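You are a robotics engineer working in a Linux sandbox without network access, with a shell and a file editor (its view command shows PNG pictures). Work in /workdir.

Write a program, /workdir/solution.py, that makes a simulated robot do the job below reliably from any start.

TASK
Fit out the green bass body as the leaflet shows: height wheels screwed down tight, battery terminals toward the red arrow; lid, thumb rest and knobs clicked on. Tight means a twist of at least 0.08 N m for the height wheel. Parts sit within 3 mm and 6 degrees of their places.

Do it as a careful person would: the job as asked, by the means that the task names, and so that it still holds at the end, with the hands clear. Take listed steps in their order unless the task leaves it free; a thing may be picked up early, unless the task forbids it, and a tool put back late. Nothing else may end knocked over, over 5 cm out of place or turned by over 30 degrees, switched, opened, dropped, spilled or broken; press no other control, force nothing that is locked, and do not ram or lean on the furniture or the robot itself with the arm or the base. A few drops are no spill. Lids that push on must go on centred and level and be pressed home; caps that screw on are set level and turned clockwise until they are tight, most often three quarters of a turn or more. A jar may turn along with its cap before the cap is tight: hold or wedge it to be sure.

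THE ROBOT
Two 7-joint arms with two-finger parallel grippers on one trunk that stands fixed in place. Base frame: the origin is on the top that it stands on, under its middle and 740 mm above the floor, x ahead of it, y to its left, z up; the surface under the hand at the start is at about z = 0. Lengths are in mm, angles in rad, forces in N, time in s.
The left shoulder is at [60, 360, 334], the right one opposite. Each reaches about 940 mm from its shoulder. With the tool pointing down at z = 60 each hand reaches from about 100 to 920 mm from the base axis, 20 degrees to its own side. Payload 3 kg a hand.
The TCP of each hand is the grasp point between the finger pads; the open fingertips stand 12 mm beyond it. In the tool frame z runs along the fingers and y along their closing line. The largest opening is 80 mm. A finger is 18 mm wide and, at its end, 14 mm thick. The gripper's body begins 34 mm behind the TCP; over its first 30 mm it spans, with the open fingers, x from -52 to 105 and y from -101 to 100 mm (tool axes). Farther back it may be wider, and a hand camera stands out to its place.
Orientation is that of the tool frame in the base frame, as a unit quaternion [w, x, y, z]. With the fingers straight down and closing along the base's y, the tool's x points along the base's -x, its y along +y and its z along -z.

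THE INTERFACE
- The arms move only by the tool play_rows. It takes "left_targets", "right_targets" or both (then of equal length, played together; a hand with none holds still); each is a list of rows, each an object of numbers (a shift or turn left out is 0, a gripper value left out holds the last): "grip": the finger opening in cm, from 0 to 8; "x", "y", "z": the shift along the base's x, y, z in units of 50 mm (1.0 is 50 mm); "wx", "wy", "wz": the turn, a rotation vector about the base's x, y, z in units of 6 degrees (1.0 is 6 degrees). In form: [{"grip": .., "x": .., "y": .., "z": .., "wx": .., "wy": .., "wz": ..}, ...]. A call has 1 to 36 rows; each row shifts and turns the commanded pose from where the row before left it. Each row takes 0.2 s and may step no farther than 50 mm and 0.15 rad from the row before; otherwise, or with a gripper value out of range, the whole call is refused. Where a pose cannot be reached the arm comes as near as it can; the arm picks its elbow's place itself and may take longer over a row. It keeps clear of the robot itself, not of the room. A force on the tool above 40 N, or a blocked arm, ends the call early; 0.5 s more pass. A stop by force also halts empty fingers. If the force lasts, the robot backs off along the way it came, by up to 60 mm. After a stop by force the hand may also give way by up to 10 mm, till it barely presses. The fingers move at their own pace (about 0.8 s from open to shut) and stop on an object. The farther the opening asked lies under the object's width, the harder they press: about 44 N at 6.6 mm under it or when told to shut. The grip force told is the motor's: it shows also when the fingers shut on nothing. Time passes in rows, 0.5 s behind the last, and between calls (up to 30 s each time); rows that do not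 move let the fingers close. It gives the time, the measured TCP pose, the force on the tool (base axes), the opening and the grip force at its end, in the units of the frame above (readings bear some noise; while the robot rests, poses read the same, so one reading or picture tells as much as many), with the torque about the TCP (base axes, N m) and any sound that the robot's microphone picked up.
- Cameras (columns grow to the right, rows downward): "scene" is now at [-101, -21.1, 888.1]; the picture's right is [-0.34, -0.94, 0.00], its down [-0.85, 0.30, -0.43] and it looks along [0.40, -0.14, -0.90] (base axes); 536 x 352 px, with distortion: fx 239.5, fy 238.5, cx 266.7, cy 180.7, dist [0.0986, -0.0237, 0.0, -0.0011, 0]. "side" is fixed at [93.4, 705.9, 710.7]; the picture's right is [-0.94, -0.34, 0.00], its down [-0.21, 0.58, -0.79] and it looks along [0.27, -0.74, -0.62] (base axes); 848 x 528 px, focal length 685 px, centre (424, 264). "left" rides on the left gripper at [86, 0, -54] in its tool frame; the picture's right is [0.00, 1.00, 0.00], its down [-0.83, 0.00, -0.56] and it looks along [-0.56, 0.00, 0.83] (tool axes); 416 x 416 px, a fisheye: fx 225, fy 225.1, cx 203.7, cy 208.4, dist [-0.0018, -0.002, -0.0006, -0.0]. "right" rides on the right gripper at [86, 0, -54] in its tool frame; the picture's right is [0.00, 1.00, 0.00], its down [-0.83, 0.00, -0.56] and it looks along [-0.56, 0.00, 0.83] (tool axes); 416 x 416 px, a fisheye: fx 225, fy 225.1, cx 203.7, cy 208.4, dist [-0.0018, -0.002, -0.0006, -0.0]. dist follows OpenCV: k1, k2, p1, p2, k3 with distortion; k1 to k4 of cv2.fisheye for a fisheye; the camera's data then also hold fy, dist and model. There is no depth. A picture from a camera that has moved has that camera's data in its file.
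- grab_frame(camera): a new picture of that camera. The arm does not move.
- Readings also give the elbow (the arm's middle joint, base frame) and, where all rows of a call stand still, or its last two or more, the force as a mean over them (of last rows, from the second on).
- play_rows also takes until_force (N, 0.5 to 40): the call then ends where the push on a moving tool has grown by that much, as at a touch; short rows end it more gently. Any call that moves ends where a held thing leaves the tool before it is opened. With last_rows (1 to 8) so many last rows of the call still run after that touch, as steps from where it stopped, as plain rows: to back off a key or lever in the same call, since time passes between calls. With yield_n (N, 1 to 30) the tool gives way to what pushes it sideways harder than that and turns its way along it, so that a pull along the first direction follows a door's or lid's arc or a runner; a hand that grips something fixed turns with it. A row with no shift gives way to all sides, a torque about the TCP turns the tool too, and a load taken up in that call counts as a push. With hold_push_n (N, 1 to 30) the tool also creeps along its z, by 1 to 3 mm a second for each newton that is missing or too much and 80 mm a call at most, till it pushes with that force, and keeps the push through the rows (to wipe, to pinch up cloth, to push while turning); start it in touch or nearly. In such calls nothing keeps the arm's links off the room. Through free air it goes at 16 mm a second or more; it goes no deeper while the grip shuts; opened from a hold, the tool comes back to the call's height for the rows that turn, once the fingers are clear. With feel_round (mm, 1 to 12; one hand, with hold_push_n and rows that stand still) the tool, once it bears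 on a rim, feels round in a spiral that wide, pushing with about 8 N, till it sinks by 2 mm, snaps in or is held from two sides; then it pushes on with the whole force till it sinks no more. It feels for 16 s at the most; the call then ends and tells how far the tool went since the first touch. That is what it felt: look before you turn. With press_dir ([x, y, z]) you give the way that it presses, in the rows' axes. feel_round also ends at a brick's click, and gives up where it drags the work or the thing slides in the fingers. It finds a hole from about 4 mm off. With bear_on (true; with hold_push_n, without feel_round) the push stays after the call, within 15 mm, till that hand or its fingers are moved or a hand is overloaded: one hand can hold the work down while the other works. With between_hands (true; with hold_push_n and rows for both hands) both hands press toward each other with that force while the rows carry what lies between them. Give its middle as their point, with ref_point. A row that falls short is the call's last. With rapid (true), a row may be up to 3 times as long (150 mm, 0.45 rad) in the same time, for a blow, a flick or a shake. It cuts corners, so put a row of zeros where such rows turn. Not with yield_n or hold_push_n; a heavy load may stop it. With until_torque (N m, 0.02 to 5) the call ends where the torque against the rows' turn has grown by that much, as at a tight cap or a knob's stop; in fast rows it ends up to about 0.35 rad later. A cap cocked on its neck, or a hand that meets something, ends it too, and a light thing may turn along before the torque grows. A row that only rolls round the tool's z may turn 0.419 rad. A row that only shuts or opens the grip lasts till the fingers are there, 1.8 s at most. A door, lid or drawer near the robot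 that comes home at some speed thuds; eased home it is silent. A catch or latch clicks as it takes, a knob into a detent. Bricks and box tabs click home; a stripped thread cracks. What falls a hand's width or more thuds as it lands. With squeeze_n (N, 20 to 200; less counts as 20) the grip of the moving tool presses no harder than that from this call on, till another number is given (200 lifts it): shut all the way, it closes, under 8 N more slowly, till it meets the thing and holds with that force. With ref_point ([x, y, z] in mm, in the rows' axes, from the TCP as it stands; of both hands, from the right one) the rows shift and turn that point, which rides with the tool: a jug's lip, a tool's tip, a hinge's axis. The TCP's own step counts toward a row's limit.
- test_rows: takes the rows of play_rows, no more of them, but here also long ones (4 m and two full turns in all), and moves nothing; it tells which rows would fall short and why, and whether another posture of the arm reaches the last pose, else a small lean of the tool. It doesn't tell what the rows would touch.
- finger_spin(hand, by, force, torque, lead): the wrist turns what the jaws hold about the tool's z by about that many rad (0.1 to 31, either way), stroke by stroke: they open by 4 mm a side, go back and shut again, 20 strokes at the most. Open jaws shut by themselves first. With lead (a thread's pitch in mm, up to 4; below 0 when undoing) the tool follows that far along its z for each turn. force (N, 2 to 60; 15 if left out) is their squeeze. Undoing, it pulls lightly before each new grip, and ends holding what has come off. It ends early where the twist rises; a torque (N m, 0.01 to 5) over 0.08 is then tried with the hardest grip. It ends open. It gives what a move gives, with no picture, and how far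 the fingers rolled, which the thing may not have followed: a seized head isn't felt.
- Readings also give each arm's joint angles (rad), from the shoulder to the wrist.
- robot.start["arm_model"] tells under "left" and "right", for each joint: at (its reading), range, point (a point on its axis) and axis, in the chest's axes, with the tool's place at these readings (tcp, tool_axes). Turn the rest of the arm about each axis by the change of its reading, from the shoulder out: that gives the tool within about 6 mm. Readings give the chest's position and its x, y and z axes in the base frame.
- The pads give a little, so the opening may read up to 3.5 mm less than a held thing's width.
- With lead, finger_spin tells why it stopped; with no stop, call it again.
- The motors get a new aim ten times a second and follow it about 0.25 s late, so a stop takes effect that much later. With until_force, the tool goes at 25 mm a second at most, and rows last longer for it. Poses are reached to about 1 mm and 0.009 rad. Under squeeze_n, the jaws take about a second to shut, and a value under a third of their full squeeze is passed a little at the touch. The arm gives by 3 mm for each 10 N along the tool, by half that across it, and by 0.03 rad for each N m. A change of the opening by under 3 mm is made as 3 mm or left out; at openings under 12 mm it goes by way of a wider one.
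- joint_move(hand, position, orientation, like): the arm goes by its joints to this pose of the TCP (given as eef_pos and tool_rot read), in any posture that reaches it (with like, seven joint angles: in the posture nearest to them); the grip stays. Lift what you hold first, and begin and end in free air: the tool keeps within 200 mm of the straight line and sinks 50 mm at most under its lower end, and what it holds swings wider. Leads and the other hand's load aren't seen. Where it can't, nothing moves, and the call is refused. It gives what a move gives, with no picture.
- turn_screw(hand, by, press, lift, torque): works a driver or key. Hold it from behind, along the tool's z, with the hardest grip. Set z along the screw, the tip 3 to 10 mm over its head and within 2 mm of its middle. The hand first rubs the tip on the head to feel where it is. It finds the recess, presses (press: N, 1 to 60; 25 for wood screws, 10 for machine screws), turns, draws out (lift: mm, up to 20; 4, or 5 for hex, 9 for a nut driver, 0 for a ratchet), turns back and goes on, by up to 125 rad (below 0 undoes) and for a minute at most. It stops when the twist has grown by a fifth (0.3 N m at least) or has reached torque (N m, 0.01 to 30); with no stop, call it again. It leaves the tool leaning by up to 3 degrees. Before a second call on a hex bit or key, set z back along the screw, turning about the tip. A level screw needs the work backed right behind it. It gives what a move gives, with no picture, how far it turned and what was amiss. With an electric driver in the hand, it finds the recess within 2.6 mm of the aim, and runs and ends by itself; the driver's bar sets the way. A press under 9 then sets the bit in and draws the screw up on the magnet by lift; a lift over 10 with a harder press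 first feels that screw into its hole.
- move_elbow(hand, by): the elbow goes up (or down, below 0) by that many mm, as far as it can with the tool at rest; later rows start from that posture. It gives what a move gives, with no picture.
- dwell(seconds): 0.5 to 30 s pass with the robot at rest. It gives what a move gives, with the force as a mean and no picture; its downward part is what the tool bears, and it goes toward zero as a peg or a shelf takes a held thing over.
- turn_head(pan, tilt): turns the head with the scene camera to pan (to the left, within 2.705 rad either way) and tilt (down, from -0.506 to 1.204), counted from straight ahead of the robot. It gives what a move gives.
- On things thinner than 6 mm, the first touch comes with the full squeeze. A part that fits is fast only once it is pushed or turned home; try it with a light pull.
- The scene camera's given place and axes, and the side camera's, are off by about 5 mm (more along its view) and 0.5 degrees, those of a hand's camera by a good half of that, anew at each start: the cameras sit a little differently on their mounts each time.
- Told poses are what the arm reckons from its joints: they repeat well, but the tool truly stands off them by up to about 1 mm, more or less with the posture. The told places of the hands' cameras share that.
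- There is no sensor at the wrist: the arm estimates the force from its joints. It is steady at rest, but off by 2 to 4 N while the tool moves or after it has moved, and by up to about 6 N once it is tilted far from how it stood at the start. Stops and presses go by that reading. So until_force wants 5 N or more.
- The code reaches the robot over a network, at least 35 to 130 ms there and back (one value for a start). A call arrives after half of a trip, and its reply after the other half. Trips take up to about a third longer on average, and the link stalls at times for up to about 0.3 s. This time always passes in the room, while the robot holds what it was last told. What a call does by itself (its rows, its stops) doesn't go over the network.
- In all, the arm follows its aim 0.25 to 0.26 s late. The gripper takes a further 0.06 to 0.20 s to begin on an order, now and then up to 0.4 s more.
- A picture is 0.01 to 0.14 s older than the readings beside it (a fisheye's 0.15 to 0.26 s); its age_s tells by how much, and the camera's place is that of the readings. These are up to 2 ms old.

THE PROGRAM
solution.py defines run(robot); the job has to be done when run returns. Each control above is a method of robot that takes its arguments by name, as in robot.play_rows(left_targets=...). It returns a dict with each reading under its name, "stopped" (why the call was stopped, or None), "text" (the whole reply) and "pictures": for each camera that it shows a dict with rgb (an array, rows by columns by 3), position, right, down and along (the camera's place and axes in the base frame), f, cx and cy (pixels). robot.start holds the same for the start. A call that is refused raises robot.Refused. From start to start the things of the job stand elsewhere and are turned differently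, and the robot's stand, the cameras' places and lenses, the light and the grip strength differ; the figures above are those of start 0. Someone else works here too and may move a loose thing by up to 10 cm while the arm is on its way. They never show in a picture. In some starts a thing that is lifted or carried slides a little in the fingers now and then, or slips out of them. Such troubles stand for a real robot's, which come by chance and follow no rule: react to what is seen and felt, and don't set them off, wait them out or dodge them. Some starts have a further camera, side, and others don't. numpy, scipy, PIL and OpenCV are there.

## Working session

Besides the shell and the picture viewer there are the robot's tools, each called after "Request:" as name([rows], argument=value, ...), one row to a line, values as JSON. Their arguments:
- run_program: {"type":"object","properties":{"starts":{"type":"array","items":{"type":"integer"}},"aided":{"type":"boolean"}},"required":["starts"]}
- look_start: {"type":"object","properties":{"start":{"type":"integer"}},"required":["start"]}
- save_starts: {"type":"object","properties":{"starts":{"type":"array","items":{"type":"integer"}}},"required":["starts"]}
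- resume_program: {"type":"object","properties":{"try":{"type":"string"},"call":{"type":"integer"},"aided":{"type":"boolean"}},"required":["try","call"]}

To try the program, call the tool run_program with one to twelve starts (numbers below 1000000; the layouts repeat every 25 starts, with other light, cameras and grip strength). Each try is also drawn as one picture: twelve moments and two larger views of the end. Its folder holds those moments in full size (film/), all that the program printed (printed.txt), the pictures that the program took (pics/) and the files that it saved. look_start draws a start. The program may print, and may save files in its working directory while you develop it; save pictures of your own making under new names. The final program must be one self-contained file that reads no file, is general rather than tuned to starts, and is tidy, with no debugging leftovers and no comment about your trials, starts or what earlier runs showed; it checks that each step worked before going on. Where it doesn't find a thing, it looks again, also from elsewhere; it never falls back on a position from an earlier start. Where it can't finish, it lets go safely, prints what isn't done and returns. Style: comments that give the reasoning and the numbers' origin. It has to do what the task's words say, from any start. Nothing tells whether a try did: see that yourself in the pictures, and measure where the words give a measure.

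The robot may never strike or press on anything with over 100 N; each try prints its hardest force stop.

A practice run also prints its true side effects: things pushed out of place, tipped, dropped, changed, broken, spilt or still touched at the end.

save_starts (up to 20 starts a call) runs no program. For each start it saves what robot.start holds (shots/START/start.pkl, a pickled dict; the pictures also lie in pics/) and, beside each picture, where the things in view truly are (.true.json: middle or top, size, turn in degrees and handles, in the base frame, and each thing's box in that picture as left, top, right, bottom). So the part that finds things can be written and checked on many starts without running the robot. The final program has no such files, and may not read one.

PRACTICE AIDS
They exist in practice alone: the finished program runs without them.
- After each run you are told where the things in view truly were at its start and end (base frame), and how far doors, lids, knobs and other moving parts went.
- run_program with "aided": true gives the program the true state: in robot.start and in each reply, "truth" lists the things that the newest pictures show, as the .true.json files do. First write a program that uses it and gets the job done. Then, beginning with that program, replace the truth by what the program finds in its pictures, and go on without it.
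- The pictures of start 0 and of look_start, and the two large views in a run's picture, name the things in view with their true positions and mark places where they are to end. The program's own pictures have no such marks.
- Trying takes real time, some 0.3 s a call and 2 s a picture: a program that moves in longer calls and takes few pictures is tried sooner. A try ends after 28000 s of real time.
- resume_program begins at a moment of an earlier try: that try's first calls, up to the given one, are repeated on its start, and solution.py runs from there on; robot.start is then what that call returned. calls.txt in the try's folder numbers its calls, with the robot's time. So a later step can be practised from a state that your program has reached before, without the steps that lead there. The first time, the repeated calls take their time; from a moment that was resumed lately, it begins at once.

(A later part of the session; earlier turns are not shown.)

Request:
run_program(starts=[1,8], aided=true)

```text
start 1: the program ran to its end; ended at 1211 s after 810 calls; force stops 0; side effects: bd battery is still touched; picture: runs/010_start1/film.png
truly, at the start (base frame, mm): pickup pad middle [239.0, -439.0, 6.0], turned -4.0 degrees; soapbar pickup middle [598.0, -404.0, 10.0], turned -120.0 degrees; pickup pad middle [434.0, -517.0, 6.0], turned -62.0 degrees; soapbar pickup middle [557.0, -544.0, 10.0], turned 97.0 degrees; bridge bar middle [441.0, 179.0, 6.0], turned 79.0 degrees; saddle middle [644.0, 250.0, 8.0], turned -163.0 degrees; saddle middle [544.0, 142.0, 8.0], turned 128.0 degrees; saddle middle [113.0, 83.0, 8.0], turned -119.0 degrees; saddle middle [369.0, 303.0, 8.0], turned 109.0 degrees; tailpiece middle [226.0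, 195.0, 7.0], turned -86.0 degrees; nine-volt battery middle [143.0, -466.0, 9.0], turned 141.0 degrees; height wheel middle [63.0, -55.0, 4.0], turned 109.0 degrees; height wheel middle [317.0, 180.0, 4.0], turned 73.0 degrees; battery lid middle [386.0, -410.0, 7.0], turned 86.0 degrees; wooden thumb rest middle [455.0, 289.0, 8.0], turned -75.0 degrees; black knurled knob middle [560.0, 315.0, 9.0], turned 101.0 degrees
truly, at the end (base frame, mm): pickup pad middle [326.0, -174.0, 32.0], turned -90.0 degrees; soapbar pickup middle [325.0, -174.0, 47.0], turned 90.0 degrees; pickup pad middle [325.0, -73.0, 32.0], turned 90.0 degrees; soapbar pickup middle [325.0, -72.0, 47.0], turned 90.0 degrees; bridge bar middle [324.0, -2.0, 59.0], turned 90.0 degrees; saddle middle [315.0, -2.0, 67.0], turned 91.0 degrees; saddle middle [333.0, -2.0, 67.0], turned 90.0 degrees; saddle middle [352.0, -2.0, 67.0], turned -90.0 degrees; saddle middle [296.0, -2.0, 67.0], turned 90.0 degrees; tailpiece middle [324.0, 53.0, 52.0], turned -90.0 degrees; nine-volt battery middle [222.0, -542.0, 114.0], turned 139.0 degrees; height wheel middle [278.0, -3.0, 49.0], turned 140.0 degrees; height wheel middle [370.0, -2.0, 49.0], turned 43.0 degrees; battery lid middle [386.0, -410.0, 7.0], turned 86.0 degrees; wooden thumb rest middle [403.0, -124.0, 53.0], turned 90.0 degrees; black knurled knob middle [560.0, 315.0, 9.0], turned 101.0 degrees
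n run
    job.arms.park(hand)
    ~~~~~~~~~~~~~^^^^^^
  File "solution.py", line 1073, in park
    self.travel(hand, arm_shape(hand, joints)[0][0], joints)
    ~~~~~~~~~~~^^^^^^^^^^^^^^^^^^^^^^^^^^^^^^^^^^^^^^^^^^^^^
  File "solution.py", line 1041, in travel
    reply = self.call("joint_move", hand=hand, position=(goal[:3, 3] - self.bias[hand]).tolist(),
                      orientation=[w, x, y, z], like=like.tolist())
  File "solution.py", line 895, in call
    raise NoWay(f"{name} was refused: {why}") from why
<run_path>.NoWay: joint_move was refused: it found no way there; nothing moved

done 13 troubles 11 sim 1205.3 real 1476 ['battery: joint_move was refused: it found no way there; nothing moved', 'Stopped: the battery could not be set down. Not fitted: battery, lid, ']

start 8: the program ran to its end; ended at 544 s after 402 calls; force stops 0; side effects: none; picture: runs/010_start8/film.png
truly, at the start (base frame, mm): pickup pad middle [379.0, -417.0, 6.0], turned -112.0 degrees; soapbar pickup middle [647.0, -577.0, 10.0], turned 144.0 degrees; pickup pad middle [254.0, -501.0, 6.0], turned -102.0 degrees; soapbar pickup middle [534.0, -573.0, 10.0], turned -156.0 degrees; bridge bar middle [373.0, 172.0, 6.0], turned -55.0 degrees; saddle middle [283.0, 264.0, 8.0], turned -20.0 degrees; saddle middle [325.0, 247.0, 8.0], turned 123.0 degrees; saddle middle [267.0, 187.0, 8.0], turned 27.0 degrees; saddle middle [522.0, 308.0, 8.0], turned -49.0 degrees; tailpiece middle [525.0, 238.0, 7.0], turned -95.0 degrees; nine-volt battery middle [164.0, -444.0, 9.0], turned 77.0 degrees; height wheel middle [557.0, 160.0, 4.0], turned -98.0 degrees; height wheel middle [478.0, 127.0, 4.0], turned -139.0 degrees; battery lid middle [399.0, -599.0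, 7.0], turned -113.0 degrees; wooden thumb rest middle [475.0, 193.0, 8.0], turned -177.0 degrees; black knurled knob middle [473.0, 369.0, 9.0], turned 177.0 degrees
truly, at the end (base frame, mm): pickup pad middle [375.0, -72.0, 32.0], turned -89.0 degrees; soapbar pickup middle [647.0, -577.0, 10.0], turned 144.0 degrees; pickup pad middle [274.0, -504.0, 6.0], turned -103.0 degrees; soapbar pickup middle [534.0, -573.0, 10.0], turned -156.0 degrees; bridge bar middle [373.0, 172.0, 6.0], turned -55.0 degrees; saddle middle [283.0, 264.0, 8.0], turned -20.0 degrees; saddle middle [325.0, 247.0, 8.0], turned 123.0 degrees; saddle middle [267.0, 187.0, 8.0], turned 27.0 degrees; saddle middle [522.0, 308.0, 8.0], turned -49.0 degrees; tailpiece middle [525.0, 238.0, 7.0], turned -95.0 degrees; nine-volt battery middle [164.0, -444.0, 9.0], turned 77.0 degrees; height wheel middle [557.0, 160.0, 4.0], turned -98.0 degrees; height wheel middle [478.0, 127.0, 4.0], turned -139.0 degrees; battery lid middle [399.0, -599.0, 7.0], turned -113.0 degrees; wooden thumb rest middle [475.0, 193.0, 8.0], turned -177.0 degrees; black knurled knob middle [473.0, 369.0, 9.0], turned 177.0 degrees
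done 1 troubles 3 sim 543.9 real 541 ['pad: joint_move was refused: it found no way there; nothing moved', 'Stopped: the pad would not go into its place. Not fitted: pad, pickup,']
```

```bash
cd /workdir; ls; ls dev dev/src runs; wc -l dev/src/*.py; cat dev/build.sh; cat dev/devtail.py
```

```text
dev
pics
runs
shots
solution.py
start0
dev:
__pycache__
bodyfit.npy
bodyfit.py
build.sh
data.py
devtail.py
edge.py
geo.py
harness.py
kin.py
mot.py
offline.py
phys.py
rough.py
showfit.py
showsurvey.py
sol.py
src

dev/src:
00_head.py
10_base.py
15_parts.py
20_room.py
30_fit.py
35_find.py
40_move.py
45_holds.py
50_survey.py
60_job.py

runs:
002_start1
003_start1
004_start1
005_start1
005_start2
006_start2
007_start0
007_start1
008_start1
009_start0
009_start10
009_start11
009_start2
009_start26
009_start3
009_start4
009_start5
009_start6
009_start7
009_start8
009_start9
010_start1
010_start8
   10 dev/src/00_head.py
  268 dev/src/10_base.py
  121 dev/src/15_parts.py
  115 dev/src/20_room.py
  169 dev/src/30_fit.py
  155 dev/src/35_find.py
  283 dev/src/40_move.py
  197 dev/src/45_holds.py
  154 dev/src/50_survey.py
  372 dev/src/60_job.py
 1844 total
#!/bin/bash
# sol.py: the program with dev hooks; "./build.sh run [extra.py]" also makes it the solution
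cd /workdir/dev; cat src/*.py devtail.py > sol.py
if [ "$1" = run ]; then cat sol.py $2 > ../solution.py; fi


# ================================================================ development only
import os, pickle, time, json, sys, traceback
cv2.setNumThreads(1)
np.set_printoptions(precision=2, suppress=True, linewidth=190)
_LOG = {}
_print = print
def _fmt(a):
    if isinstance(a, (float, np.floating)): return f"{a:.2f}"
    return str(a)
def note(*a):
    if 'f' in _LOG: _print(f"[{_LOG['spy'].n} t={_LOG['spy'].t:.0f} s{_LOG.get('k',0)}]", *map(_fmt, a), file=_LOG['f'], flush=True)
def print(*a, **k):
    note("!!", *a); _LOG.setdefault('out', []).append(' '.join(map(str, a)))
class _Spy:
    def __init__(s, robot):
        s._r = robot; s.start = robot.start; s.Refused = robot.Refused; s.n = 0; s.t = 0; s.log = open('spy.txt', 'w'); s.truth = None
    def __getattr__(s, name):
        f = getattr(s._r, name)
        def g(**k):
            short = {a: (f'{len(b)} rows {json.dumps({x: round(y, 3) for x, y in b[0].items() if abs(y) > 1e-4})}' if a.endswith('_targets') else (np.round(b, 2).tolist() if isinstance(b, (list, tuple, float)) else b)) for a, b in k.items()}
            s.n += 1
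            try: r = f(**k)
            except s.Refused as e:
                _print(s.n, 'REFUSED', name, short, e, file=s.log, flush=True); note('REFUSED', name, str(e)[:100]); raise
            s.truth = r.get('truth') or s.truth
            h = k.get('hand') or k.get('camera') or ('left' if 'left_targets' in k else 'right')
            info = ''
            if h in ('left', 'right') and h + '_eef_pos' in r:
                info = f"pos {r[h+'_eef_pos']} F {r[h+'_wrist_force']} w {r[h+'_gripper_width']} g {r[h+'_grasp_force']}"
                if 'like' in k: info += f" dq {np.abs(np.array(k['like'])-r[h+'_joint angles']).max():.2f}"
            extra = ' | '.join(l for l in r.get('text', '').split('\n') if l and not l.startswith(('time_s', 'left_', 'right_', 'chest', 'head pan', 'truth')))
            s.t = r.get('time_s', s.t)
            _print(f"{s.n} t={s.t} {name} {short} -> {info} {extra if name != 'grab_frame' else ''}", file=s.log, flush=True)
            if r.get('stopped') and 'until_force' not in k and name != 'finger_spin' or 'thud' in extra: note('STOP', name, extra[:300])
            return r
        return g
_run, _look, _fit, _approach = run, Arms.look, Job.fit, Job.approach
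def _look2(self, camera):
    shot = _look(self, camera); _LOG['k'] = _LOG.get('k', 0) + 1
    if 'f' in _LOG:
        d = dict(shot.__dict__); d['rgb'] = shot.rgb.astype(np.uint8); load = self.load.get(camera)
        pickle.dump(dict(shot=d, n=_LOG['spy'].n, load=load and (load.kind.name, load.in_hand), truth=_LOG['spy'].truth, body=self.room.body, leaflet=self.room.leaflet,
                         things=[(t.kind.name, t.pose, t.seat) for t in self.room.things if t.in_hand is None]), open(f"shots/{_LOG['k']}.pkl", 'wb'))
    return shot
Arms.look = _look2
def _fit2(self, seat):
    note('==', SEATS.index(seat), seat.kind.name, 'things', len(self.room.things))
    if 'f' in _LOG:
        pickle.dump(dict(body=self.survey.body, room=self.room.body, leaflet=self.room.leaflet, mount=self.arms.mount, bias=self.arms.bias, n=_LOG['spy'].n,
                         things=[(t.kind.name, t.pose, t.seat) for t in self.room.things]), open(f"state{SEATS.index(seat)}.pkl", 'wb'))
    _LOG['done'] = SEATS.index(seat); r = _fit(self, seat); _LOG['done'] += 1
    return r
Job.fit = _fit2
def _approach2(self, plan):
    T = plan.way[-1]
    note('plan', plan.thing.kind.name, plan.thing.place[:2].round(), plan.hand, 'plain' if plan.hold.plain else 'awkward' if plan.drag is None else f'drag {plan.drag.round()}',
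         f"cost {plan.cost:.1f} yaw {yaw_of(T):.0f} lean {np.degrees(np.arcsin(-T[2,0])):.0f} open {plan.hold.opening:.0f}")
    return _approach(self, plan)
Job.approach = _approach2
def run(robot):
    os.makedirs('shots', exist_ok=True)
    _LOG.update(f=open('notes.txt', 'w'), spy=_Spy(robot)); t0 = time.time()
    try:
        globals().get('_experiment', _run)(_LOG['spy'])
    except Exception:
        note(traceback.format_exc()); _print(traceback.format_exc()[-600:])
    _print('done', _LOG.get('done'), 'troubles', len(_LOG.get('out', [])), 'sim', _LOG['spy'].t, 'real', round(time.time() - t0), [o[:70] for o in _LOG.get('out', [])[-2:]])
```

```bash
cd /workdir; cat dev/src/00_head.py dev/src/10_base.py dev/src/15_parts.py
```

```text
from copy import copy
from functools import cached_property
from itertools import islice, product

import cv2
import numpy as np
from scipy import fft
from scipy.sparse.csgraph import dijkstra
from scipy.spatial.distance import cdist
from scipy.spatial.transform import Rotation

HANDS = ("left", "right")
OTHER = {"left": "right", "right": "left"}
UP = np.array([0.0, 0.0, 1.0])


class Trouble(Exception):
    """A step did not work out; the text says which and how."""


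class NoWay(Trouble):
    """An arm can't get to a pose; nothing has been touched."""


# ---------------------------------------------------------------- frames

def dot(a, b):
    return (a * b).sum(-1)


def length(a):
    return np.sqrt(dot(a, a))


def unit(a):
    return a / np.maximum(length(a), 1e-9)[..., None]


def wrap(degrees, period=360.0):
    return (degrees + period / 2) % period - period / 2


def frame(place=(0, 0, 0), axes=None):
    F = np.eye(4)
    F[:3, 3] = place
    if axes is not None:
        F[:3, :3] = axes
    return F


def inverse(F):
    return frame(-F[:3, :3].T @ F[:3, 3], F[:3, :3].T)


def carry(F, points):
    """Points of the frame F, in the frame that F is given in."""
    return np.asarray(points, float) @ F[:3, :3].T + F[:3, 3]


def turn(axis, degrees):
    return Rotation.from_euler(axis, degrees, degrees=True).as_matrix()


def lying(x, y, z, yaw=0.0):
    """The frame of a thing that lies level."""
    return frame((x, y, z), turn("z", yaw))


def yaw_of(F):
    """The heading of a level thing, or of a tool that points down."""
    return np.degrees(np.arctan2(-F[0, 1], F[1, 1]))


def tool_at(place, yaw, lean=0.0, roll=0.0):
    """A tool pose. The fingers point down and the camera looks toward yaw. lean swings the
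    fingertips that way, about the closing line, which lowers the camera; roll tips that line."""
    return frame(place, turn("z", yaw) @ turn("y", -lean) @ turn("x", roll) @ np.diag([-1.0, 1, -1]))


def shifted(F, by):
    return frame(F[:3, 3] + by, F[:3, :3])


def corner_gap(a, b):
    """The distance from the solid behind two faces that meet squarely, given the distances from these."""
    return np.hypot(np.maximum(a, 0), np.maximum(b, 0)) + np.minimum(np.maximum(a, b), 0)


def box_gap(points, low, high):
    over = np.maximum(np.asarray(low, float) - points, points - np.asarray(high, float))
    return length(np.maximum(over, 0)) + np.minimum(over.max(-1), 0)


def carry_all(frames, points):
    return np.einsum("nij,mj->nmi", frames[:, :3, :3], points) + frames[:, None, :3, 3]


def nudged(F, step):
    """F after a shift (mm) and a turn (rad) in its own axes."""
    return F @ frame(step[:3], Rotation.from_rotvec(step[3:]).as_matrix())


# ---------------------------------------------------------------- cameras

# A hand's camera in its tool frame (columns: right, down, along), as the robot's data give it.
MOUNT = frame((86.2, 0, -54.1), np.array([[0, -0.8266, -0.5628], [1, 0, 0], [0, -0.5628, 0.8266]]))
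FREE_VIEW = np.array([0, -np.sin(0.3), np.cos(0.3)])  # the middle of what the fingers leave free of its picture


class Shot:
    """A picture with its lens and with the pose that the robot tells for the camera."""

    def __init__(self, picture, hand=None, opening=80.0):
        self.hand, self.opening, self.screens = hand, opening, []
        self.rgb = np.asarray(picture["rgb"], np.float32)
        self.focal = np.array([picture["f"], picture.get("fy", picture["f"])])
        self.centre = np.array([picture["cx"], picture["cy"]])
        self.dist = np.r_[picture.get("dist", []), np.zeros(5)]
        self.fisheye = picture.get("model") == "fisheye"
        u, _, vt = np.linalg.svd(np.array([picture[k] for k in ("right", "down", "along")], float).T)
        self.pose = frame(picture["position"], u @ vt)
        self.tool = self.pose @ inverse(MOUNT)

    def pixels(self, seen):
        """Where points given in the camera's axes show in the picture."""
        x, y, z = np.moveaxis(seen, -1, 0)
        k = self.dist
        if self.fisheye:
            r = np.hypot(x, y) + 1e-9
            t = np.arctan2(r, z)
            s = t * t
            gain = t * (1 + s * (k[0] + s * (k[1] + s * (k[2] + s * k[3])))) / r
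            a, b = x * gain, y * gain
        else:
            a, b = x / np.maximum(z, 1), y / np.maximum(z, 1)
            s = np.minimum(a * a + b * b, 3)
            gain = 1 + s * (k[0] + s * (k[1] + s * k[4]))
            a, b = (a * gain + 2 * k[2] * a * b + k[3] * (s + 2 * a * a),
                    b * gain + 2 * k[3] * a * b + k[2] * (s + 2 * b * b))
        return np.stack([a, b], -1) * self.focal + self.centre

    def project(self, points):
        return self.pixels(carry(inverse(self.pose), points))

    def colours(self, points):
        return sample(self.rgb, self.project(points))

    @property
    def eye(self):
        return self.pose[:3, 3]

    @property
    def aim(self):
        """The point of the table in the middle of what the fingers leave free."""
        ray = self.pose[:3, :3] @ FREE_VIEW
        return self.eye - ray * self.eye[2] / ray[2]

    def unscreened(self):
        """The same picture, with the held part counted as something to be seen."""
        shot = copy(self)
        shot.screens = []
        shot.clear = clear_pixels(shot)
        return shot

    @cached_property
    def clear(self):
        return clear_pixels(self)

    @cached_property
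    def smooth(self):
        return cv2.GaussianBlur(np.log(self.rgb + 15), (0, 0), 0.7)


def sample(image, uv, method=cv2.INTER_LINEAR):
    grid = uv.astype(np.float32).reshape(-1, uv.shape[-2], 2)
    values = cv2.remap(image, grid, None, method)
    return values.reshape(uv.shape[:-1] + image.shape[2:])


def plane(xs, ys, z):
    """A level grid of points: rows go by x, columns by y."""
    X, Y = np.meshgrid(xs, ys, indexing="ij")
    return np.stack([X, Y, np.full(X.shape, float(z))], -1)


def in_view(seen):
    """Whether points in a hand camera's axes lie in its picture, short of the fingers."""
    r = np.hypot(seen[..., 0], seen[..., 1]) + 1e-9
    angle = np.arctan2(r, seen[..., 2])
    across, along = seen[..., 0] / r * angle, seen[..., 1] / r * angle
    # The frame ends 0.9 rad off the axis, the lens at 1.05, and the fingertips stand 0.24 rad below
    # the axis; each is taken with a margin for the mount's play.
    return (angle < 1.0) & (np.abs(across) < 0.87) & (along > -0.89) & (along < 0.2)


# ---------------------------------------------------------------- the arms' kinematics

# Link lengths and joint ranges as robot.start["arm_model"] gives them. The left arm counts its
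# four rolling joints the other way round.
SHOULDER = {"left": np.array([60.0, 360, 334]), "right": np.array([60.0, -360, 334])}
MIRROR = {"left": np.array([-1.0, 1, -1, 1, -1, 1, -1]), "right": np.ones(7)}
JOINT_MIN = np.array([-2.862, -1.728, -2.862, 0.105, -2.862, -0.576, -3.648])
JOINT_MAX = np.array([2.862, 1.728, 2.862, 3.037, 2.862, 3.124, 2.077])
UPPER_ARM, FOREARM, ELBOW_SET, WRIST_SET, WRIST_TO_TCP = 316.0, 384.0, 82.5, 88.0, 207.0


def spin(v, axis, angle):
    c, s = np.cos(angle)[..., None], np.sin(angle)[..., None]
    return v * c + np.cross(axis, v) * s + axis * dot(axis, v)[..., None] * (1 - c)


def angle_about(a, b, axis):
    return np.arctan2(dot(np.cross(a, b), axis), dot(a, b))


def arm_shape(hand, joints):
    """For rows of joint angles: the tool frames, and the centres of the spheres of ARM_RADII."""
    q = (np.atleast_2d(joints) * MIRROR[hand]).T
    axis2 = np.stack([-np.sin(q[0]), np.cos(q[0]), 0 * q[0]], -1)
    upper = spin(UP + 0 * axis2, axis2, q[1])
    axis4 = spin(axis2, upper, q[2])
    fore = spin(upper, axis4, q[3])
    axis6 = spin(axis4, fore, q[4])
    z = spin(fore, axis6, q[5])
    out = np.cross(z, axis6)
    x = spin(-out, z, q[6])
    shoulder = SHOULDER[hand]
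    elbow = shoulder + UPPER_ARM * upper + ELBOW_SET * np.cross(axis4, upper)
    wrist = elbow - ELBOW_SET * np.cross(axis4, fore) + FOREARM * fore
    flange = wrist + WRIST_SET * out
    tools = np.tile(np.eye(4), (len(z), 1, 1))
    tools[:, :3] = np.stack([x, np.cross(z, x), z, flange + WRIST_TO_TCP * z], -1)
    spheres = [shoulder + 70 * axis2, shoulder - 70 * axis2,
               shoulder + 100 * upper, shoulder + 180 * upper, shoulder + 260 * upper,
               elbow + 55 * axis4, elbow - 55 * axis4, wrist - 320 * fore, wrist - 250 * fore,
               wrist - 180 * fore + 30 * axis6, wrist - 120 * fore + 70 * axis6,
               wrist - 60 * fore + 78 * axis6, wrist + 78 * axis6, wrist + 25 * axis6,
               wrist, flange - 45 * z, flange]
    return tools, np.stack(spheres, 1)


# Spheres that cover the links from the shoulder to the wrist, sized from pictures of the arms.
ARM_RADII = np.array([60, 60, 58, 58, 58, 58, 58, 56, 56, 50, 40, 42, 52, 52, 48, 47, 47.0])
LOWER_ARM = slice(9, None)


def postures(hand, tool, count=120):
    """All joint angles that give this tool pose, for `count` readings of the last joint."""
    x, z = tool[:3, 0], tool[:3, 2]
    q7 = np.linspace(-np.pi, np.pi, count, endpoint=False)
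    out = spin(np.tile(-x, (count, 1)), z, -q7)
    axis6 = np.cross(out, z)
    reach = tool[:3, 3] - WRIST_TO_TCP * z - WRIST_SET * out - SHOULDER[hand]
    span, reach = length(reach), unit(reach)
    a, b = np.hypot(UPPER_ARM, ELBOW_SET), np.hypot(FOREARM, ELBOW_SET)
    kink_a, kink_b = np.arctan(ELBOW_SET / UPPER_ARM), np.arctan(ELBOW_SET / FOREARM)
    found = []
    with np.errstate(invalid="ignore", divide="ignore"):
        # The triangle of shoulder, elbow and wrist gives the elbow's bend and the angle between
        # the forearm and the line of reach. The forearm also stands square to the sixth axis.
        q4 = np.pi - np.arccos((a * a + b * b - span ** 2) / (2 * a * b)) + kink_a + kink_b
        cone = np.arccos((b * b + span ** 2 - a * a) / (2 * b * span)) + kink_b
        side = np.cross(axis6, reach)
        swing = np.arccos(np.cos(cone) / length(side))
        side = unit(side)
        for way in (1, -1):
            fore = spin(np.cross(side, axis6), axis6, way * swing)
            axis4 = unit(np.cross(reach, fore))
            upper = spin(fore, axis4, -q4)
            for over in (1, -1):
                q1 = np.arctan2(over * upper[:, 1], over * upper[:, 0])
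                axis2 = np.stack([-np.sin(q1), np.cos(q1), 0 * q1], -1)
                found.append(np.stack([q1, over * np.arccos(np.clip(upper[:, 2], -1, 1)),
                                       angle_about(axis2, axis4, upper), q4, angle_about(axis4, axis6, fore),
                                       angle_about(fore, z, axis6), q7], -1))
        q = np.concatenate(found) * MIRROR[hand]
        q[:, 6] -= 2 * np.pi * (q[:, 6] > JOINT_MAX[6])
        return q[((q > JOINT_MIN + 0.04) & (q < JOINT_MAX - 0.04)).all(1)]


# ---------------------------------------------------------------- the parts and their seats

def rim(x, y, z, a, b, r, step=2.0):
    """Samples round a level a by b rectangle with corner radius r: point, tangent, outward normal."""
    half, samples = np.array([a / 2 - r, b / 2 - r, 0]), []
    for quarter, corner in enumerate(((1, 1, 0), (-1, 1, 0), (-1, -1, 0), (1, -1, 0))):
        count = int(round(2.4 * r / step))
        for part in (np.arange(count) + 0.5) / max(count, 1):
            normal = turn("z", 90 * (quarter + part))[:, 0]
            samples.append((half * corner + r * normal, np.cross(UP, normal), normal))
        normal, side = turn("z", 90 * (quarter + 1))[:, 0], 2 * half[quarter % 2]
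        count = int(round(side / step))
        for part in (np.arange(count) + 0.5) / max(count, 1) - 0.5:
            tangent = np.cross(UP, normal)
            samples.append((normal * [a / 2, b / 2, 0] + part * side * tangent, tangent, normal))
    samples = np.array(samples)
    samples[:, 0] += (x, y, z)
    return samples


def solid(a, b, r, levels, x=0.0, y=0.0):
    """The corners of a convex solid: a rounded rectangle, drawn in by `inset` at each height."""
    steps = np.radians(np.linspace(0, 90, 7 if r > 2.5 else 3))
    corners = []
    for z, inset in levels:
        radius = max(r - inset, 0.05)
        for sx, sy in ((1, 1), (-1, 1), (-1, -1), (1, -1)):
            corners += [(x + sx * (a / 2 - inset - radius + radius * np.cos(t)),
                         y + sy * (b / 2 - inset - radius + radius * np.sin(t)), z) for t in steps]
    return np.array(corners)


class Kind:
    """A sort of part. Its frame lies under its middle, with y along the line that the jaws close on.

    `levels` shape its solid and `marks` are the rims on its top. `colour` is the log ratio of its
    top to the wood round it (brightness, red to green, blue to green) and `spread` how far that
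    varies with the light. `grip` is the TCP's height over its underside, chosen so that the
    fingertips stay clear of the table and, at its seat, of what lies beside it."""

    def __init__(self, name, count, size, radius, levels, marks, colour, spread, grip):
        self.name, self.count, self.size, self.radius = name, count, np.array(size, float), radius
        self.colour, self.spread, self.grip = np.array(colour), np.array(spread), grip
        self.height = self.size[2]
        self.round = 2 * radius >= size[0]
        self.corners = solid(size[0], size[1], radius, levels)
        self.marks = np.concatenate([np.zeros((0, 3, 3))] + [rim(*mark) for mark in marks])
        self.shoulder = max(z for z, inset in levels if inset == 0)
        self.top = np.concatenate([rim(0, 0, self.shoulder, size[0], size[1], radius), self.marks])


# Sizes and colours were measured with the hand cameras.
POCKETS = (-28.5, -9.5, 9.5, 28.5)
PAD = Kind("pad", 2, (82, 32, 11), 1.5, ((0, 0), (10.5, 0), (11, 0.5)), (),
           (0.45, -0.11, 0), (0.1, 0.03, 0.05), 18)
PICKUP = Kind("pickup", 2, (88.2, 37.7, 20), 4.5, ((0, 0), (19, 0), (19.5, 0.5)),
              [(x, y, 20, 7.5, 7.5, 3.75) for x in POCKETS for y in (-8, 8)],
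              (-0.95, -0.11, 0.24), (0.45, 0.05, 0.09), 22)
WHEEL = Kind("height wheel", 2, (22.4, 22.4, 8), 11.2, ((0, 0), (7.5, 0), (8, 0.5)), [(0, 0, 8, 6.5, 6.5, 3.25)],
             (0.38, -0.13, 0.23), (0.28, 0.045, 0.07), 13.5)
BRIDGE = Kind("bridge", 1, (112, 26, 11), 6.5, ((0, 0), (10.5, 0), (11, 0.5)),
              [(x, 0, 11, 6.6, 6.6, 3.3) for x in (-46, 46)] + [(x, 0, 11, 13.8, 16.8, 0.5) for x in POCKETS],
              (0.22, -0.11, 0.2), (0.3, 0.05, 0.08), 15)
SADDLE = Kind("saddle", 4, (13, 15.7, 15), 0.5, ((0, 0), (14.5, 0), (15, 0.5)), [(0, 0, 15, 1.9, 15, 0.1)],
              (0.2, 0, -0.27), (0.32, 0.09, 0.17), 20.5)
THUMB_REST = Kind("thumb rest", 1, (64, 14.7, 15), 3.5, ((0, 0), (12, 0), (14, 1), (15, 3)), (),
                  (-0.83, 0.26, 0.07), (0.27, 0.11, 0.09), 15)
TAILPIECE = Kind("tailpiece", 1, (98, 19, 14), 9.4, ((0, 0), (12.8, 0), (14, 1.2)),
                 [(x, 0, 14, 8.5, 8.5, 4.25) for x in (-39, 39)], (0.2, 0.04, -0.42), (0.32, 0.08, 0.17), 14.5)
BATTERY = Kind("battery", 1, (45, 25.3, 17), 2, ((0, 0), (16, 0), (17, 1)), (),
               (-0.12, -0.34, -0.02), (0.2, 0.12, 0.11), 23.5)
LID = Kind("lid", 1, (66, 38, 14), 0.5, ((0, 0), (3, 0)), (), (-1.25, -0.13, 0.3), (0.35, 0.04, 0.07), 17)
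KNOB = (2, (19.4, 19.4, 18), 9.7, ((0, 0), (15, 0), (17, 3), (18, 7)), [(0, 0, 15, 19.4, 19.4, 9.7)])
BLACK_KNOB = Kind("black knob", *KNOB, (-1.6, -0.06, 0.21), (0.33, 0.06, 0.1), 15.5)
CHROME_KNOB = Kind("chrome knob", *KNOB, (0.2, -0.07, 0.1), (0.17, 0.035, 0.05), 15.5)
KINDS = (PAD, PICKUP, WHEEL, BRIDGE, SADDLE, THUMB_REST, TAILPIECE, BATTERY, LID, BLACK_KNOB, CHROME_KNOB)


class Thing:
    """One part and where it is. While it is held, `in_hand` is its frame in the tool's; once it is
    fitted, `seat` is its frame in the body's."""

    def __init__(self, kind, pose):
        self.kind, self.pose, self.in_hand, self.seat = kind, pose, None, None

    @property
    def place(self):
        return self.pose[:3, 3]

    def gap(self, points):
        a, b, height = self.kind.size
        p, r = carry(inverse(self.pose), points), self.kind.radius
        beside = corner_gap(np.abs(p[..., 0]) - a / 2 + r, np.abs(p[..., 1]) - b / 2 + r) - r
        return corner_gap(beside, p[..., 2] - height)

    def footprint(self):
        a, b, _ = self.kind.size
        return carry(self.pose, np.vstack([rim(0, 0, 2, a, b, self.kind.radius, 4)[:, 0], (0, 0, 2)]))

    def spheres(self):
        a, b, _ = self.kind.size
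        floor = [(x, y, 3) for x in np.linspace(3 - a / 2, a / 2 - 3, int(a / 12) + 2) for y in (3 - b / 2, b / 2 - 3)]
        return np.c_[carry(self.in_hand, floor), np.full(len(floor), 3.0)]


# The bass body, measured with the hand cameras. Its frame has the origin on the table under the
# middle between the pickup cavities, x toward the leaflet and y toward the tail.
# Cavities: x, y and size. Pins: x, y, diameter and height.
BODY_TOP = 45.0
BODY_OUTLINE = ((-153, 95), (-146, 140), (-123, 180), (-85, 207), (-30, 214), (30, 214), (85, 207), (123, 180),
                (146, 140), (153, 95), (143, 45), (117, -10), (116, -45), (134, -110), (133, -180), (110, -228),
                (80, -228), (30, -186), (-95, -188), (-120, -175), (-128, -130), (-114, -45), (-117, -10), (-143, 45))
CAVITIES = ((0, 51, 90.0, 39.1), (0, -51, 90.0, 39.1), (104.1, 104, 28.2, 56.5))
NECK_POCKET = (0, -146.1, 60.6, 70.3)
POSTS = ((46, 121.1, 6, 22), (-46, 121.1, 6, 22))
STUDS = ((39, 177.3, 7.5, 15), (-39, 177.3, 7.5, 15))
THUMB_PINS = ((78, 19, 4.3, 8), (78, -21, 4.3, 8))
SHAFTS = ((-98.2, 157.1, 5.8, 12.7), (-120.1, 113.9, 5.8, 12.7), (-116.2, 67.1, 5.8, 12.7), (-95.1, 24, 5.8, 12.7))
PINS = POSTS + STUDS + THUMB_PINS + SHAFTS
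```

```bash
cd /workdir; cat dev/src/20_room.py dev/src/30_fit.py
```

```text
# ---------------------------------------------------------------- the room

# The body is fixed to the bench, so the walls and the leaflet are measured in its frame too.
BACK_WALL, RIGHT_WALL, LEFT_EDGE, FRONT_EDGE = 375.0, -628.0, 625.0, -440.0
MAT = (163.0, 241.0)
LEAFLET_FOOT, LEAFLET_TOP, LEAFLET_HALF = np.array([175.0, 0, 0]), np.array([322.0, 0, 267]), 208.0
TIP = 12.0  # the fingertips stand this far beyond the TCP

# Spheres (x, y, z, radius in the tool frame) over the gripper's body, its plug, camera and wrist.
PALM = np.array([(x, y, z, 11) for x in (-10, 10) for y in np.linspace(-91, 91, 11) for z in (-45, -90)]
                + [(x, y, -67, 11) for x in (-10, 10) for y in (-91, 91)]
                + [(-49, y, z, 5) for y in (-14, 0, 14) for z in (-49, -64, -78)]
                + [(93, 0, -66, 21), (62, 0, -80, 9), (0, 0, -135, 46), (0, 0, -170, 46)]
                + [(0, y, -130, 24) for y in (-78, -50, 50, 78)])


def hand_spheres(opening):
    """The palm and the fingers, which are 18 mm wide, 14 mm thick at the end and thicker from 16 mm up."""
    section = ((3, 9), (11, 9), (3, -3), (11, -3), (17, -13), (23, -24))
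    return np.vstack([PALM, [(x, side * (opening / 2 + y), z, 3)
                             for side in (1, -1) for x in (-6, 0, 6) for y, z in section]])


HAND_OPEN = hand_spheres(80)


def rod_gap(points, start, end, radius):
    start, span = np.asarray(start, float), np.subtract(end, start)
    along = np.clip(dot(points - start, span) / dot(span, span), 0, 1)
    return length(points - start - along[..., None] * span) - radius


def outline_distances(reach=600):
    """A map of the distance from the body's outline, a cell to the millimetre; below 0 inside."""
    inside = np.zeros((2 * reach + 1,) * 2, np.uint8)
    cv2.fillPoly(inside, [np.array(BODY_OUTLINE, np.int32)[:, ::-1] + reach], 1)
    return cv2.distanceTransform(1 - inside, cv2.DIST_L2, 0) - cv2.distanceTransform(inside, cv2.DIST_L2, 0)


BESIDE_BODY = outline_distances()


def beside_body(points):
    """The level distance from the body's outline, for points in the body's frame."""
    reach = len(BESIDE_BODY) // 2
    cells = np.clip(np.round(points[..., :2]).astype(int), -reach, reach) + reach
    return BESIDE_BODY[cells[..., 0], cells[..., 1]]


class Room:
    """What the arms have to keep clear of. Each `gap` is a distance, and below 0 inside."""

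    def __init__(self):
        self.body = None
        self.leaflet = np.array([-1, 1]) * (LEAFLET_HALF + 60)  # its two sides; till it is seen, all it may take up
        self.things = []

    def furniture_gap(self, points):
        """The distance from the walls, the leaflet, the bass body and the next bench's clutter."""
        p = carry(inverse(self.body), points)
        x, y, z = np.moveaxis(p, -1, 0)
        slope = unit(LEAFLET_TOP - LEAFLET_FOOT)
        face = np.maximum(z * slope[0] - (x - LEAFLET_FOOT[0]) * slope[2], z - LEAFLET_TOP[2])
        leaflet = corner_gap(face, np.maximum(self.leaflet[0] - y, y - self.leaflet[1]))
        return np.minimum.reduce([BACK_WALL - x, y - RIGHT_WALL, leaflet, corner_gap(beside_body(p), z - BODY_TOP),
                                  box_gap(p, (-900, 740, -50), (900, 2000, 160))])

    def fittings_gap(self, points):
        """The distance from all the space that the body's pins and fitted parts may take up."""
        return box_gap(carry(inverse(self.body), points), (-133, -73, 0), (124, 190, BODY_TOP + 29))

    @staticmethod
    def stand_gap(points):
        """The distance from the robot's fixed parts: the camera post and the arms' bases with their plates."""
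        p = np.array(points, float)
        p[..., 1] = np.abs(p[..., 1])
        return np.minimum.reduce([corner_gap(length(p[..., :2]) - 53, p[..., 2] - 45), rod_gap(p, (0, 0, 0), (0, 0, 60), 42),
                                  box_gap(p, (-130, -25, 82), (73, 25, 113)),
                                  rod_gap(p, (-8, 0, 110), (-100, 0, 888), 28),
                                  rod_gap(p, (60, 360, -50), (60, 360, 90), 82),
                                  rod_gap(p, (60, 360, 90), (60, 360, 334), 58),
                                  box_gap(p, (-95, 265, -50), (80, 455, 22)),
                                  box_gap(p, (-90, 285, -50), (50, 435, 100))])

    def things_gap(self, points, but=()):
        """The distance from the parts and from the body's pins."""
        flat = points.reshape(-1, 3)
        low, high = flat.min(0) - 100, flat.max(0) + 100
        gaps = [np.full(points.shape[:-1], 100.0)]
        gaps += [thing.gap(points) for thing in self.things if thing not in but and thing.in_hand is None
                 and box_gap(thing.place, low, high) < 0]
        for x, y, diameter, height in PINS:
            foot = carry(self.body, (x, y, BODY_TOP))
            if box_gap(foot, low, high) < 0:
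                gaps.append(rod_gap(points, foot, foot + height * UP, diameter / 2))
        return np.minimum.reduce(gaps)

    def sight(self, eye, points, spheres):
        """Whether neither furniture nor the robot's stand nor these spheres hide points from the eye."""
        rays = eye - points
        stations = points[..., None, :] + np.linspace(0.02, 0.8, 16)[:, None] * rays[..., None, :]
        free = np.minimum(self.furniture_gap(stations), self.stand_gap(stations)).min(-1) > 0
        for centre, radius in zip(*spheres):
            along = np.clip(dot(centre - points, rays) / dot(rays, rays), 0, 1)
            free &= length(points + along[..., None] * rays - centre) > radius + 8
        return free

    def open_table(self, points):
        """Whether points lie over bare table: off the mat, the leaflet, the robot and the edges."""
        x, y, _ = np.moveaxis(carry(inverse(self.body), points), -1, 0)
        return ((x < BACK_WALL - 6) & (x > FRONT_EDGE) & (y > RIGHT_WALL + 6) & (y < LEFT_EDGE - 8)
                & ((np.abs(x) > MAT[0]) | (np.abs(y) > MAT[1])) & (self.stand_gap(points * [1, 1, 0]) > 6)
                & ((x < MAT[0]) | (y < self.leaflet[0]) | (y > self.leaflet[1])))


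# ---------------------------------------------------------------- fitting models to edges

def contour(eye, corners):
    """The corners of a convex solid that make up its outline from the eye, in their order."""
    rays = corners - eye
    ahead = unit(rays.mean(0))
    across = unit(np.cross(ahead, (0.31, 0.95, 0.02)))
    flat = rays @ np.array([across, np.cross(ahead, across)]).T / np.maximum(rays @ ahead, 1)[:, None]
    return corners[cv2.convexHull((1000 * flat).astype(np.float32), returnPoints=False)[:, 0]]


def silhouette(eye, corners, step=2.0):
    """Samples along that outline: point, tangent, outward normal."""
    chain = contour(eye, corners)
    links = np.roll(chain, -1, 0) - chain
    # Links are counted by the length that they show, so those that point at the eye get no samples.
    ends = np.cumsum(length(np.cross(links, unit(chain - eye))))
    at = np.arange(step / 2, ends[-1], step)
    k = np.searchsorted(ends, at)
    points = chain[k] + links[k] * (1 - (ends[k] - at) / np.diff(ends, prepend=0)[k])[:, None]
    normals = unit(np.cross(links[k], points - eye))
    normals *= np.sign(dot(normals, points - corners.mean(0)))[:, None]
    return np.stack([points, unit(links[k]), normals], 1)


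def fingers(shot):
    """Both fingers as convex solids: the pad's end, and the carrier that flares out above it."""
    half = shot.opening / 2
    sections = (((0, 13.5, 12), (0, 15, -8)), ((9, 15, -5), (14, 26, -22), (12, 26, -40)))
    return [carry(shot.tool, [(x, side * (half + y), z) for *ys, z in section for y in ys for x in (-9.5, 9.5)])
            for section in sections for side in (1, -1)]


def clear_pixels(shot, solids=(), margin=2):
    """Where a hand camera's picture shows the room: inside the lens, and off the hand and the solids."""
    rows, columns = np.indices(shot.rgb.shape[:2])
    a, b = (columns - shot.centre[0]) / shot.focal[0], (rows - shot.centre[1]) / shot.focal[1]
    # The lens ends 1.05 rad off its axis. The gripper's body hides what lies below an arc that is
    # 0.74 rad from the axis in the middle; the mount's play moves that by up to 0.04 rad.
    clear = ((np.hypot(a, b) < 1.03) & (b < 0.69 - 0.26 * a * a)).astype(np.uint8)
    for corners in fingers(shot) + shot.screens + list(solids):
        outline = shot.project(silhouette(shot.eye, corners, 3)[:, 0])
        cv2.fillPoly(clear, [np.round(outline * 8).astype(np.int32)], 0, shift=3)
    return cv2.erode(clear, np.ones((2 * margin + 1,) * 2, np.uint8), borderValue=0)


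def in_picture(shot, pose, edges):
    """Pixels of edge samples, the edges' normals there, and how a step of the pose moves them."""
    view = inverse(shot.pose) @ pose
    points, tangents, normals = np.moveaxis(edges, 1, 0)
    uv = shot.pixels(carry(view, points))
    rate = np.stack([shot.pixels(carry(view, points + 0.01 * axis)) - uv for axis in np.eye(3)], 1) / 0.01
    along = unit(np.einsum("ni,nij->nj", tangents, rate))
    across = along[:, ::-1] * [1, -1]
    slope = np.einsum("nij,nj->ni", rate, across)
    sign = np.where(dot(slope, normals) < 0, -1, 1)[:, None]
    return uv, across * sign, np.c_[slope, np.cross(points, slope)] * sign


def find_edges(image, uv, across, reach):
    """The offset and strength of the best edge near each pixel. In a one-channel image only steps
    upward count, in a coloured one all."""
    at = np.arange(-reach - 1.5, reach + 1.51, 0.5)
    line = uv[:, None] + at[:, None] * across[:, None]
    aside = across[:, None, ::-1] * [0.8, -0.8]
    profile = sum(sample(image, line + k * aside, cv2.INTER_CUBIC) for k in (-1, 0, 1)) / 3
    step = (profile[:, 3:] + profile[:, 2:-1] - profile[:, 1:-2] - profile[:, :-3]) / 2
    step, at = (length(step) if step.ndim == 3 else step), (at[3:] + at[:-3]) / 2
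    peaks = step[:, 1:-1] * ((step[:, 1:-1] >= step[:, 2:]) & (step[:, 1:-1] > step[:, :-2]))
    k, i = (peaks * np.exp(-(at[1:-1] / reach) ** 2)).argmax(1) + 1, np.arange(len(uv))
    before, top, after = step[i, k - 1], step[i, k], step[i, k + 1]
    offset = at[k] + np.clip(0.25 * (before - after) / np.minimum(before - 2 * top + after, -1e-6), -0.5, 0.5)
    return offset, np.maximum(peaks[i, k - 1], 0)


def measure(shot, image, clear, pose, edges, reach):
    """For the edge samples that show: their points, Jacobian, offsets (px) and trust (0 to 1)."""
    uv, across, jacobian = in_picture(shot, pose, edges)
    shown = sample(clear, uv, cv2.INTER_NEAREST) > 0
    if not shown.any():
        return np.zeros((0, 3)), np.zeros((0, 6)), np.zeros(0), np.zeros(0)
    offset, strength = find_edges(image, uv[shown], across[shown], reach)
    # The pictures' grain makes steps of 2 to 3 grey levels.
    full = 5 if image.ndim == 2 else 12
    trust = np.minimum(strength / full, 1) ** 2 * np.maximum(1 - (offset / max(0.8 * reach, 1.3)) ** 2, 0) ** 2
    return edges[shown, 0], jacobian[shown], offset, trust


EDGE_NOISE = 0.35  # px, the scatter of the edges round a fitted model


def body_edges(eye):
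    """The rims of the cavities and the outlines of the pins, all with green on their outer side."""
    edges = [BODY_RIMS]
    for corners in BODY_PINS:
        outline = silhouette(eye, corners, 1.5)
        # The shafts stand on nuts, so only the upper part of any pin is used.
        edges.append(outline[outline[:, 0, 2] > BODY_TOP + 4])
    return np.concatenate(edges)


BODY_RIMS = np.concatenate([rim(x, y, BODY_TOP, a, b, 4, 2.5) for x, y, a, b in CAVITIES + (NECK_POCKET,)])
BODY_RIMS = BODY_RIMS[BODY_RIMS[:, 0, 1] > -160]
BODY_PINS = [solid(d, d, d / 2, ((BODY_TOP, 0), (BODY_TOP + h, 0)), x, y) for x, y, d, h in PINS]


def greenness(shot):
    return shot.rgb[..., 1] - shot.rgb[..., 0]


def calibrate(shots, body):
    """Finds the body, and how the camera really sits on its hand, from views of it from all sides."""
    mount, drift = MOUNT, np.zeros(12)
    # What is known beforehand: the body lies level and 45 mm high, the mount is right to 3 mm and 0.4 degrees.
    doubt = np.array([20, 20, 0.3, 1e-3, 1e-3, 0.05, 4, 4, 4, 0.01, 0.01, 0.01])
    masks = [clear_pixels(shot, margin=8) for shot in shots]
    for reach in (14, 12, 8, 6, 4, 3, 2, 2):
        normal, pull, trusts = np.diag(doubt ** -2.0), -drift / doubt ** 2, []
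        for shot, clear in zip(shots, masks):
            shot.pose = shot.tool @ mount
            camera = inverse(body) @ shot.pose
            _, jacobian, offset, trust = measure(shot, greenness(shot), clear, body, body_edges(camera[:3, 3]), reach)
            axes, shift, twist = camera[:3, :3], jacobian[:, :3], jacobian[:, 3:]
            jacobian = np.c_[jacobian, -shift @ axes, (np.cross(camera[:3, 3], shift) - twist) @ axes]
            # The edges of one view share the arm's error, so ten of them count as one.
            weighted = jacobian.T * trust / (10 * EDGE_NOISE ** 2)
            normal, pull = normal + weighted @ jacobian, pull + weighted @ offset
            trusts.append(trust)
        step = np.linalg.solve(normal, pull)
        body, mount, drift = nudged(body, step[:6]), nudged(mount, step[6:]), drift + step
    return body, mount, min(trust.mean() for trust in trusts)


def refine(shots, pose, edges_of, doubt, reaches, image_of, solids=(), weight_of=None):
    """Fits a pose to the edges in some pictures. Gives it with the share of the edges that was found."""
    doubt, drift = np.array(doubt, float), np.zeros(6)
    views = [(shot, image_of(shot), clear_pixels(shot, solids) if len(solids) else shot.clear) for shot in shots]
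    for reach in reaches:
        normal, pull, found, count = np.diag(doubt ** -2.0), -drift / doubt ** 2, 0.0, 8.0
        for shot, image, clear in views:
            points, jacobian, offset, trust = measure(shot, image, clear, pose,
                                                      edges_of(carry(inverse(pose), shot.eye)), reach)
            weight = np.ones(len(points)) if weight_of is None else weight_of(points)
            weighted = jacobian.T * trust * weight / (3 * EDGE_NOISE ** 2)
            normal, pull = normal + weighted @ jacobian, pull + weighted @ offset
            found, count = found + trust @ weight, count + weight.sum()
        step = np.linalg.solve(normal, pull)
        pose, drift = nudged(pose, step), drift + step
    return pose, found / count


def part_edges(kind, eye):
    return np.concatenate([silhouette(eye, kind.corners, 1.5 if kind.size[0] < 30 else 2.5), kind.marks])


LEVEL = (3, 3, 1e-3, 1e-3, 1e-3, 0.15)  # a part that rests on a known surface can only shift and turn


def fit_part(shots, kind, pose, doubt=LEVEL, reaches=(5, 4, 3, 2, 2), solids=()):
    doubt = np.r_[doubt[:5], 1e-3 if kind.round else doubt[5]]
    return refine(shots, pose, lambda eye: part_edges(kind, eye), doubt, reaches, lambda shot: shot.rgb, solids)


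def fit_body(shots, body, spot, solids):
    """The body's frame, trued up on the edges round one spot of it."""
    return refine(shots, body, body_edges, (2, 2, 0.3, 1e-3, 1e-3, 0.01), (4, 3, 2, 2), greenness, solids,
                  lambda points: 1 / (1 + (length(points[:, :2] - spot[:2]) / 50) ** 2) ** 2)
```

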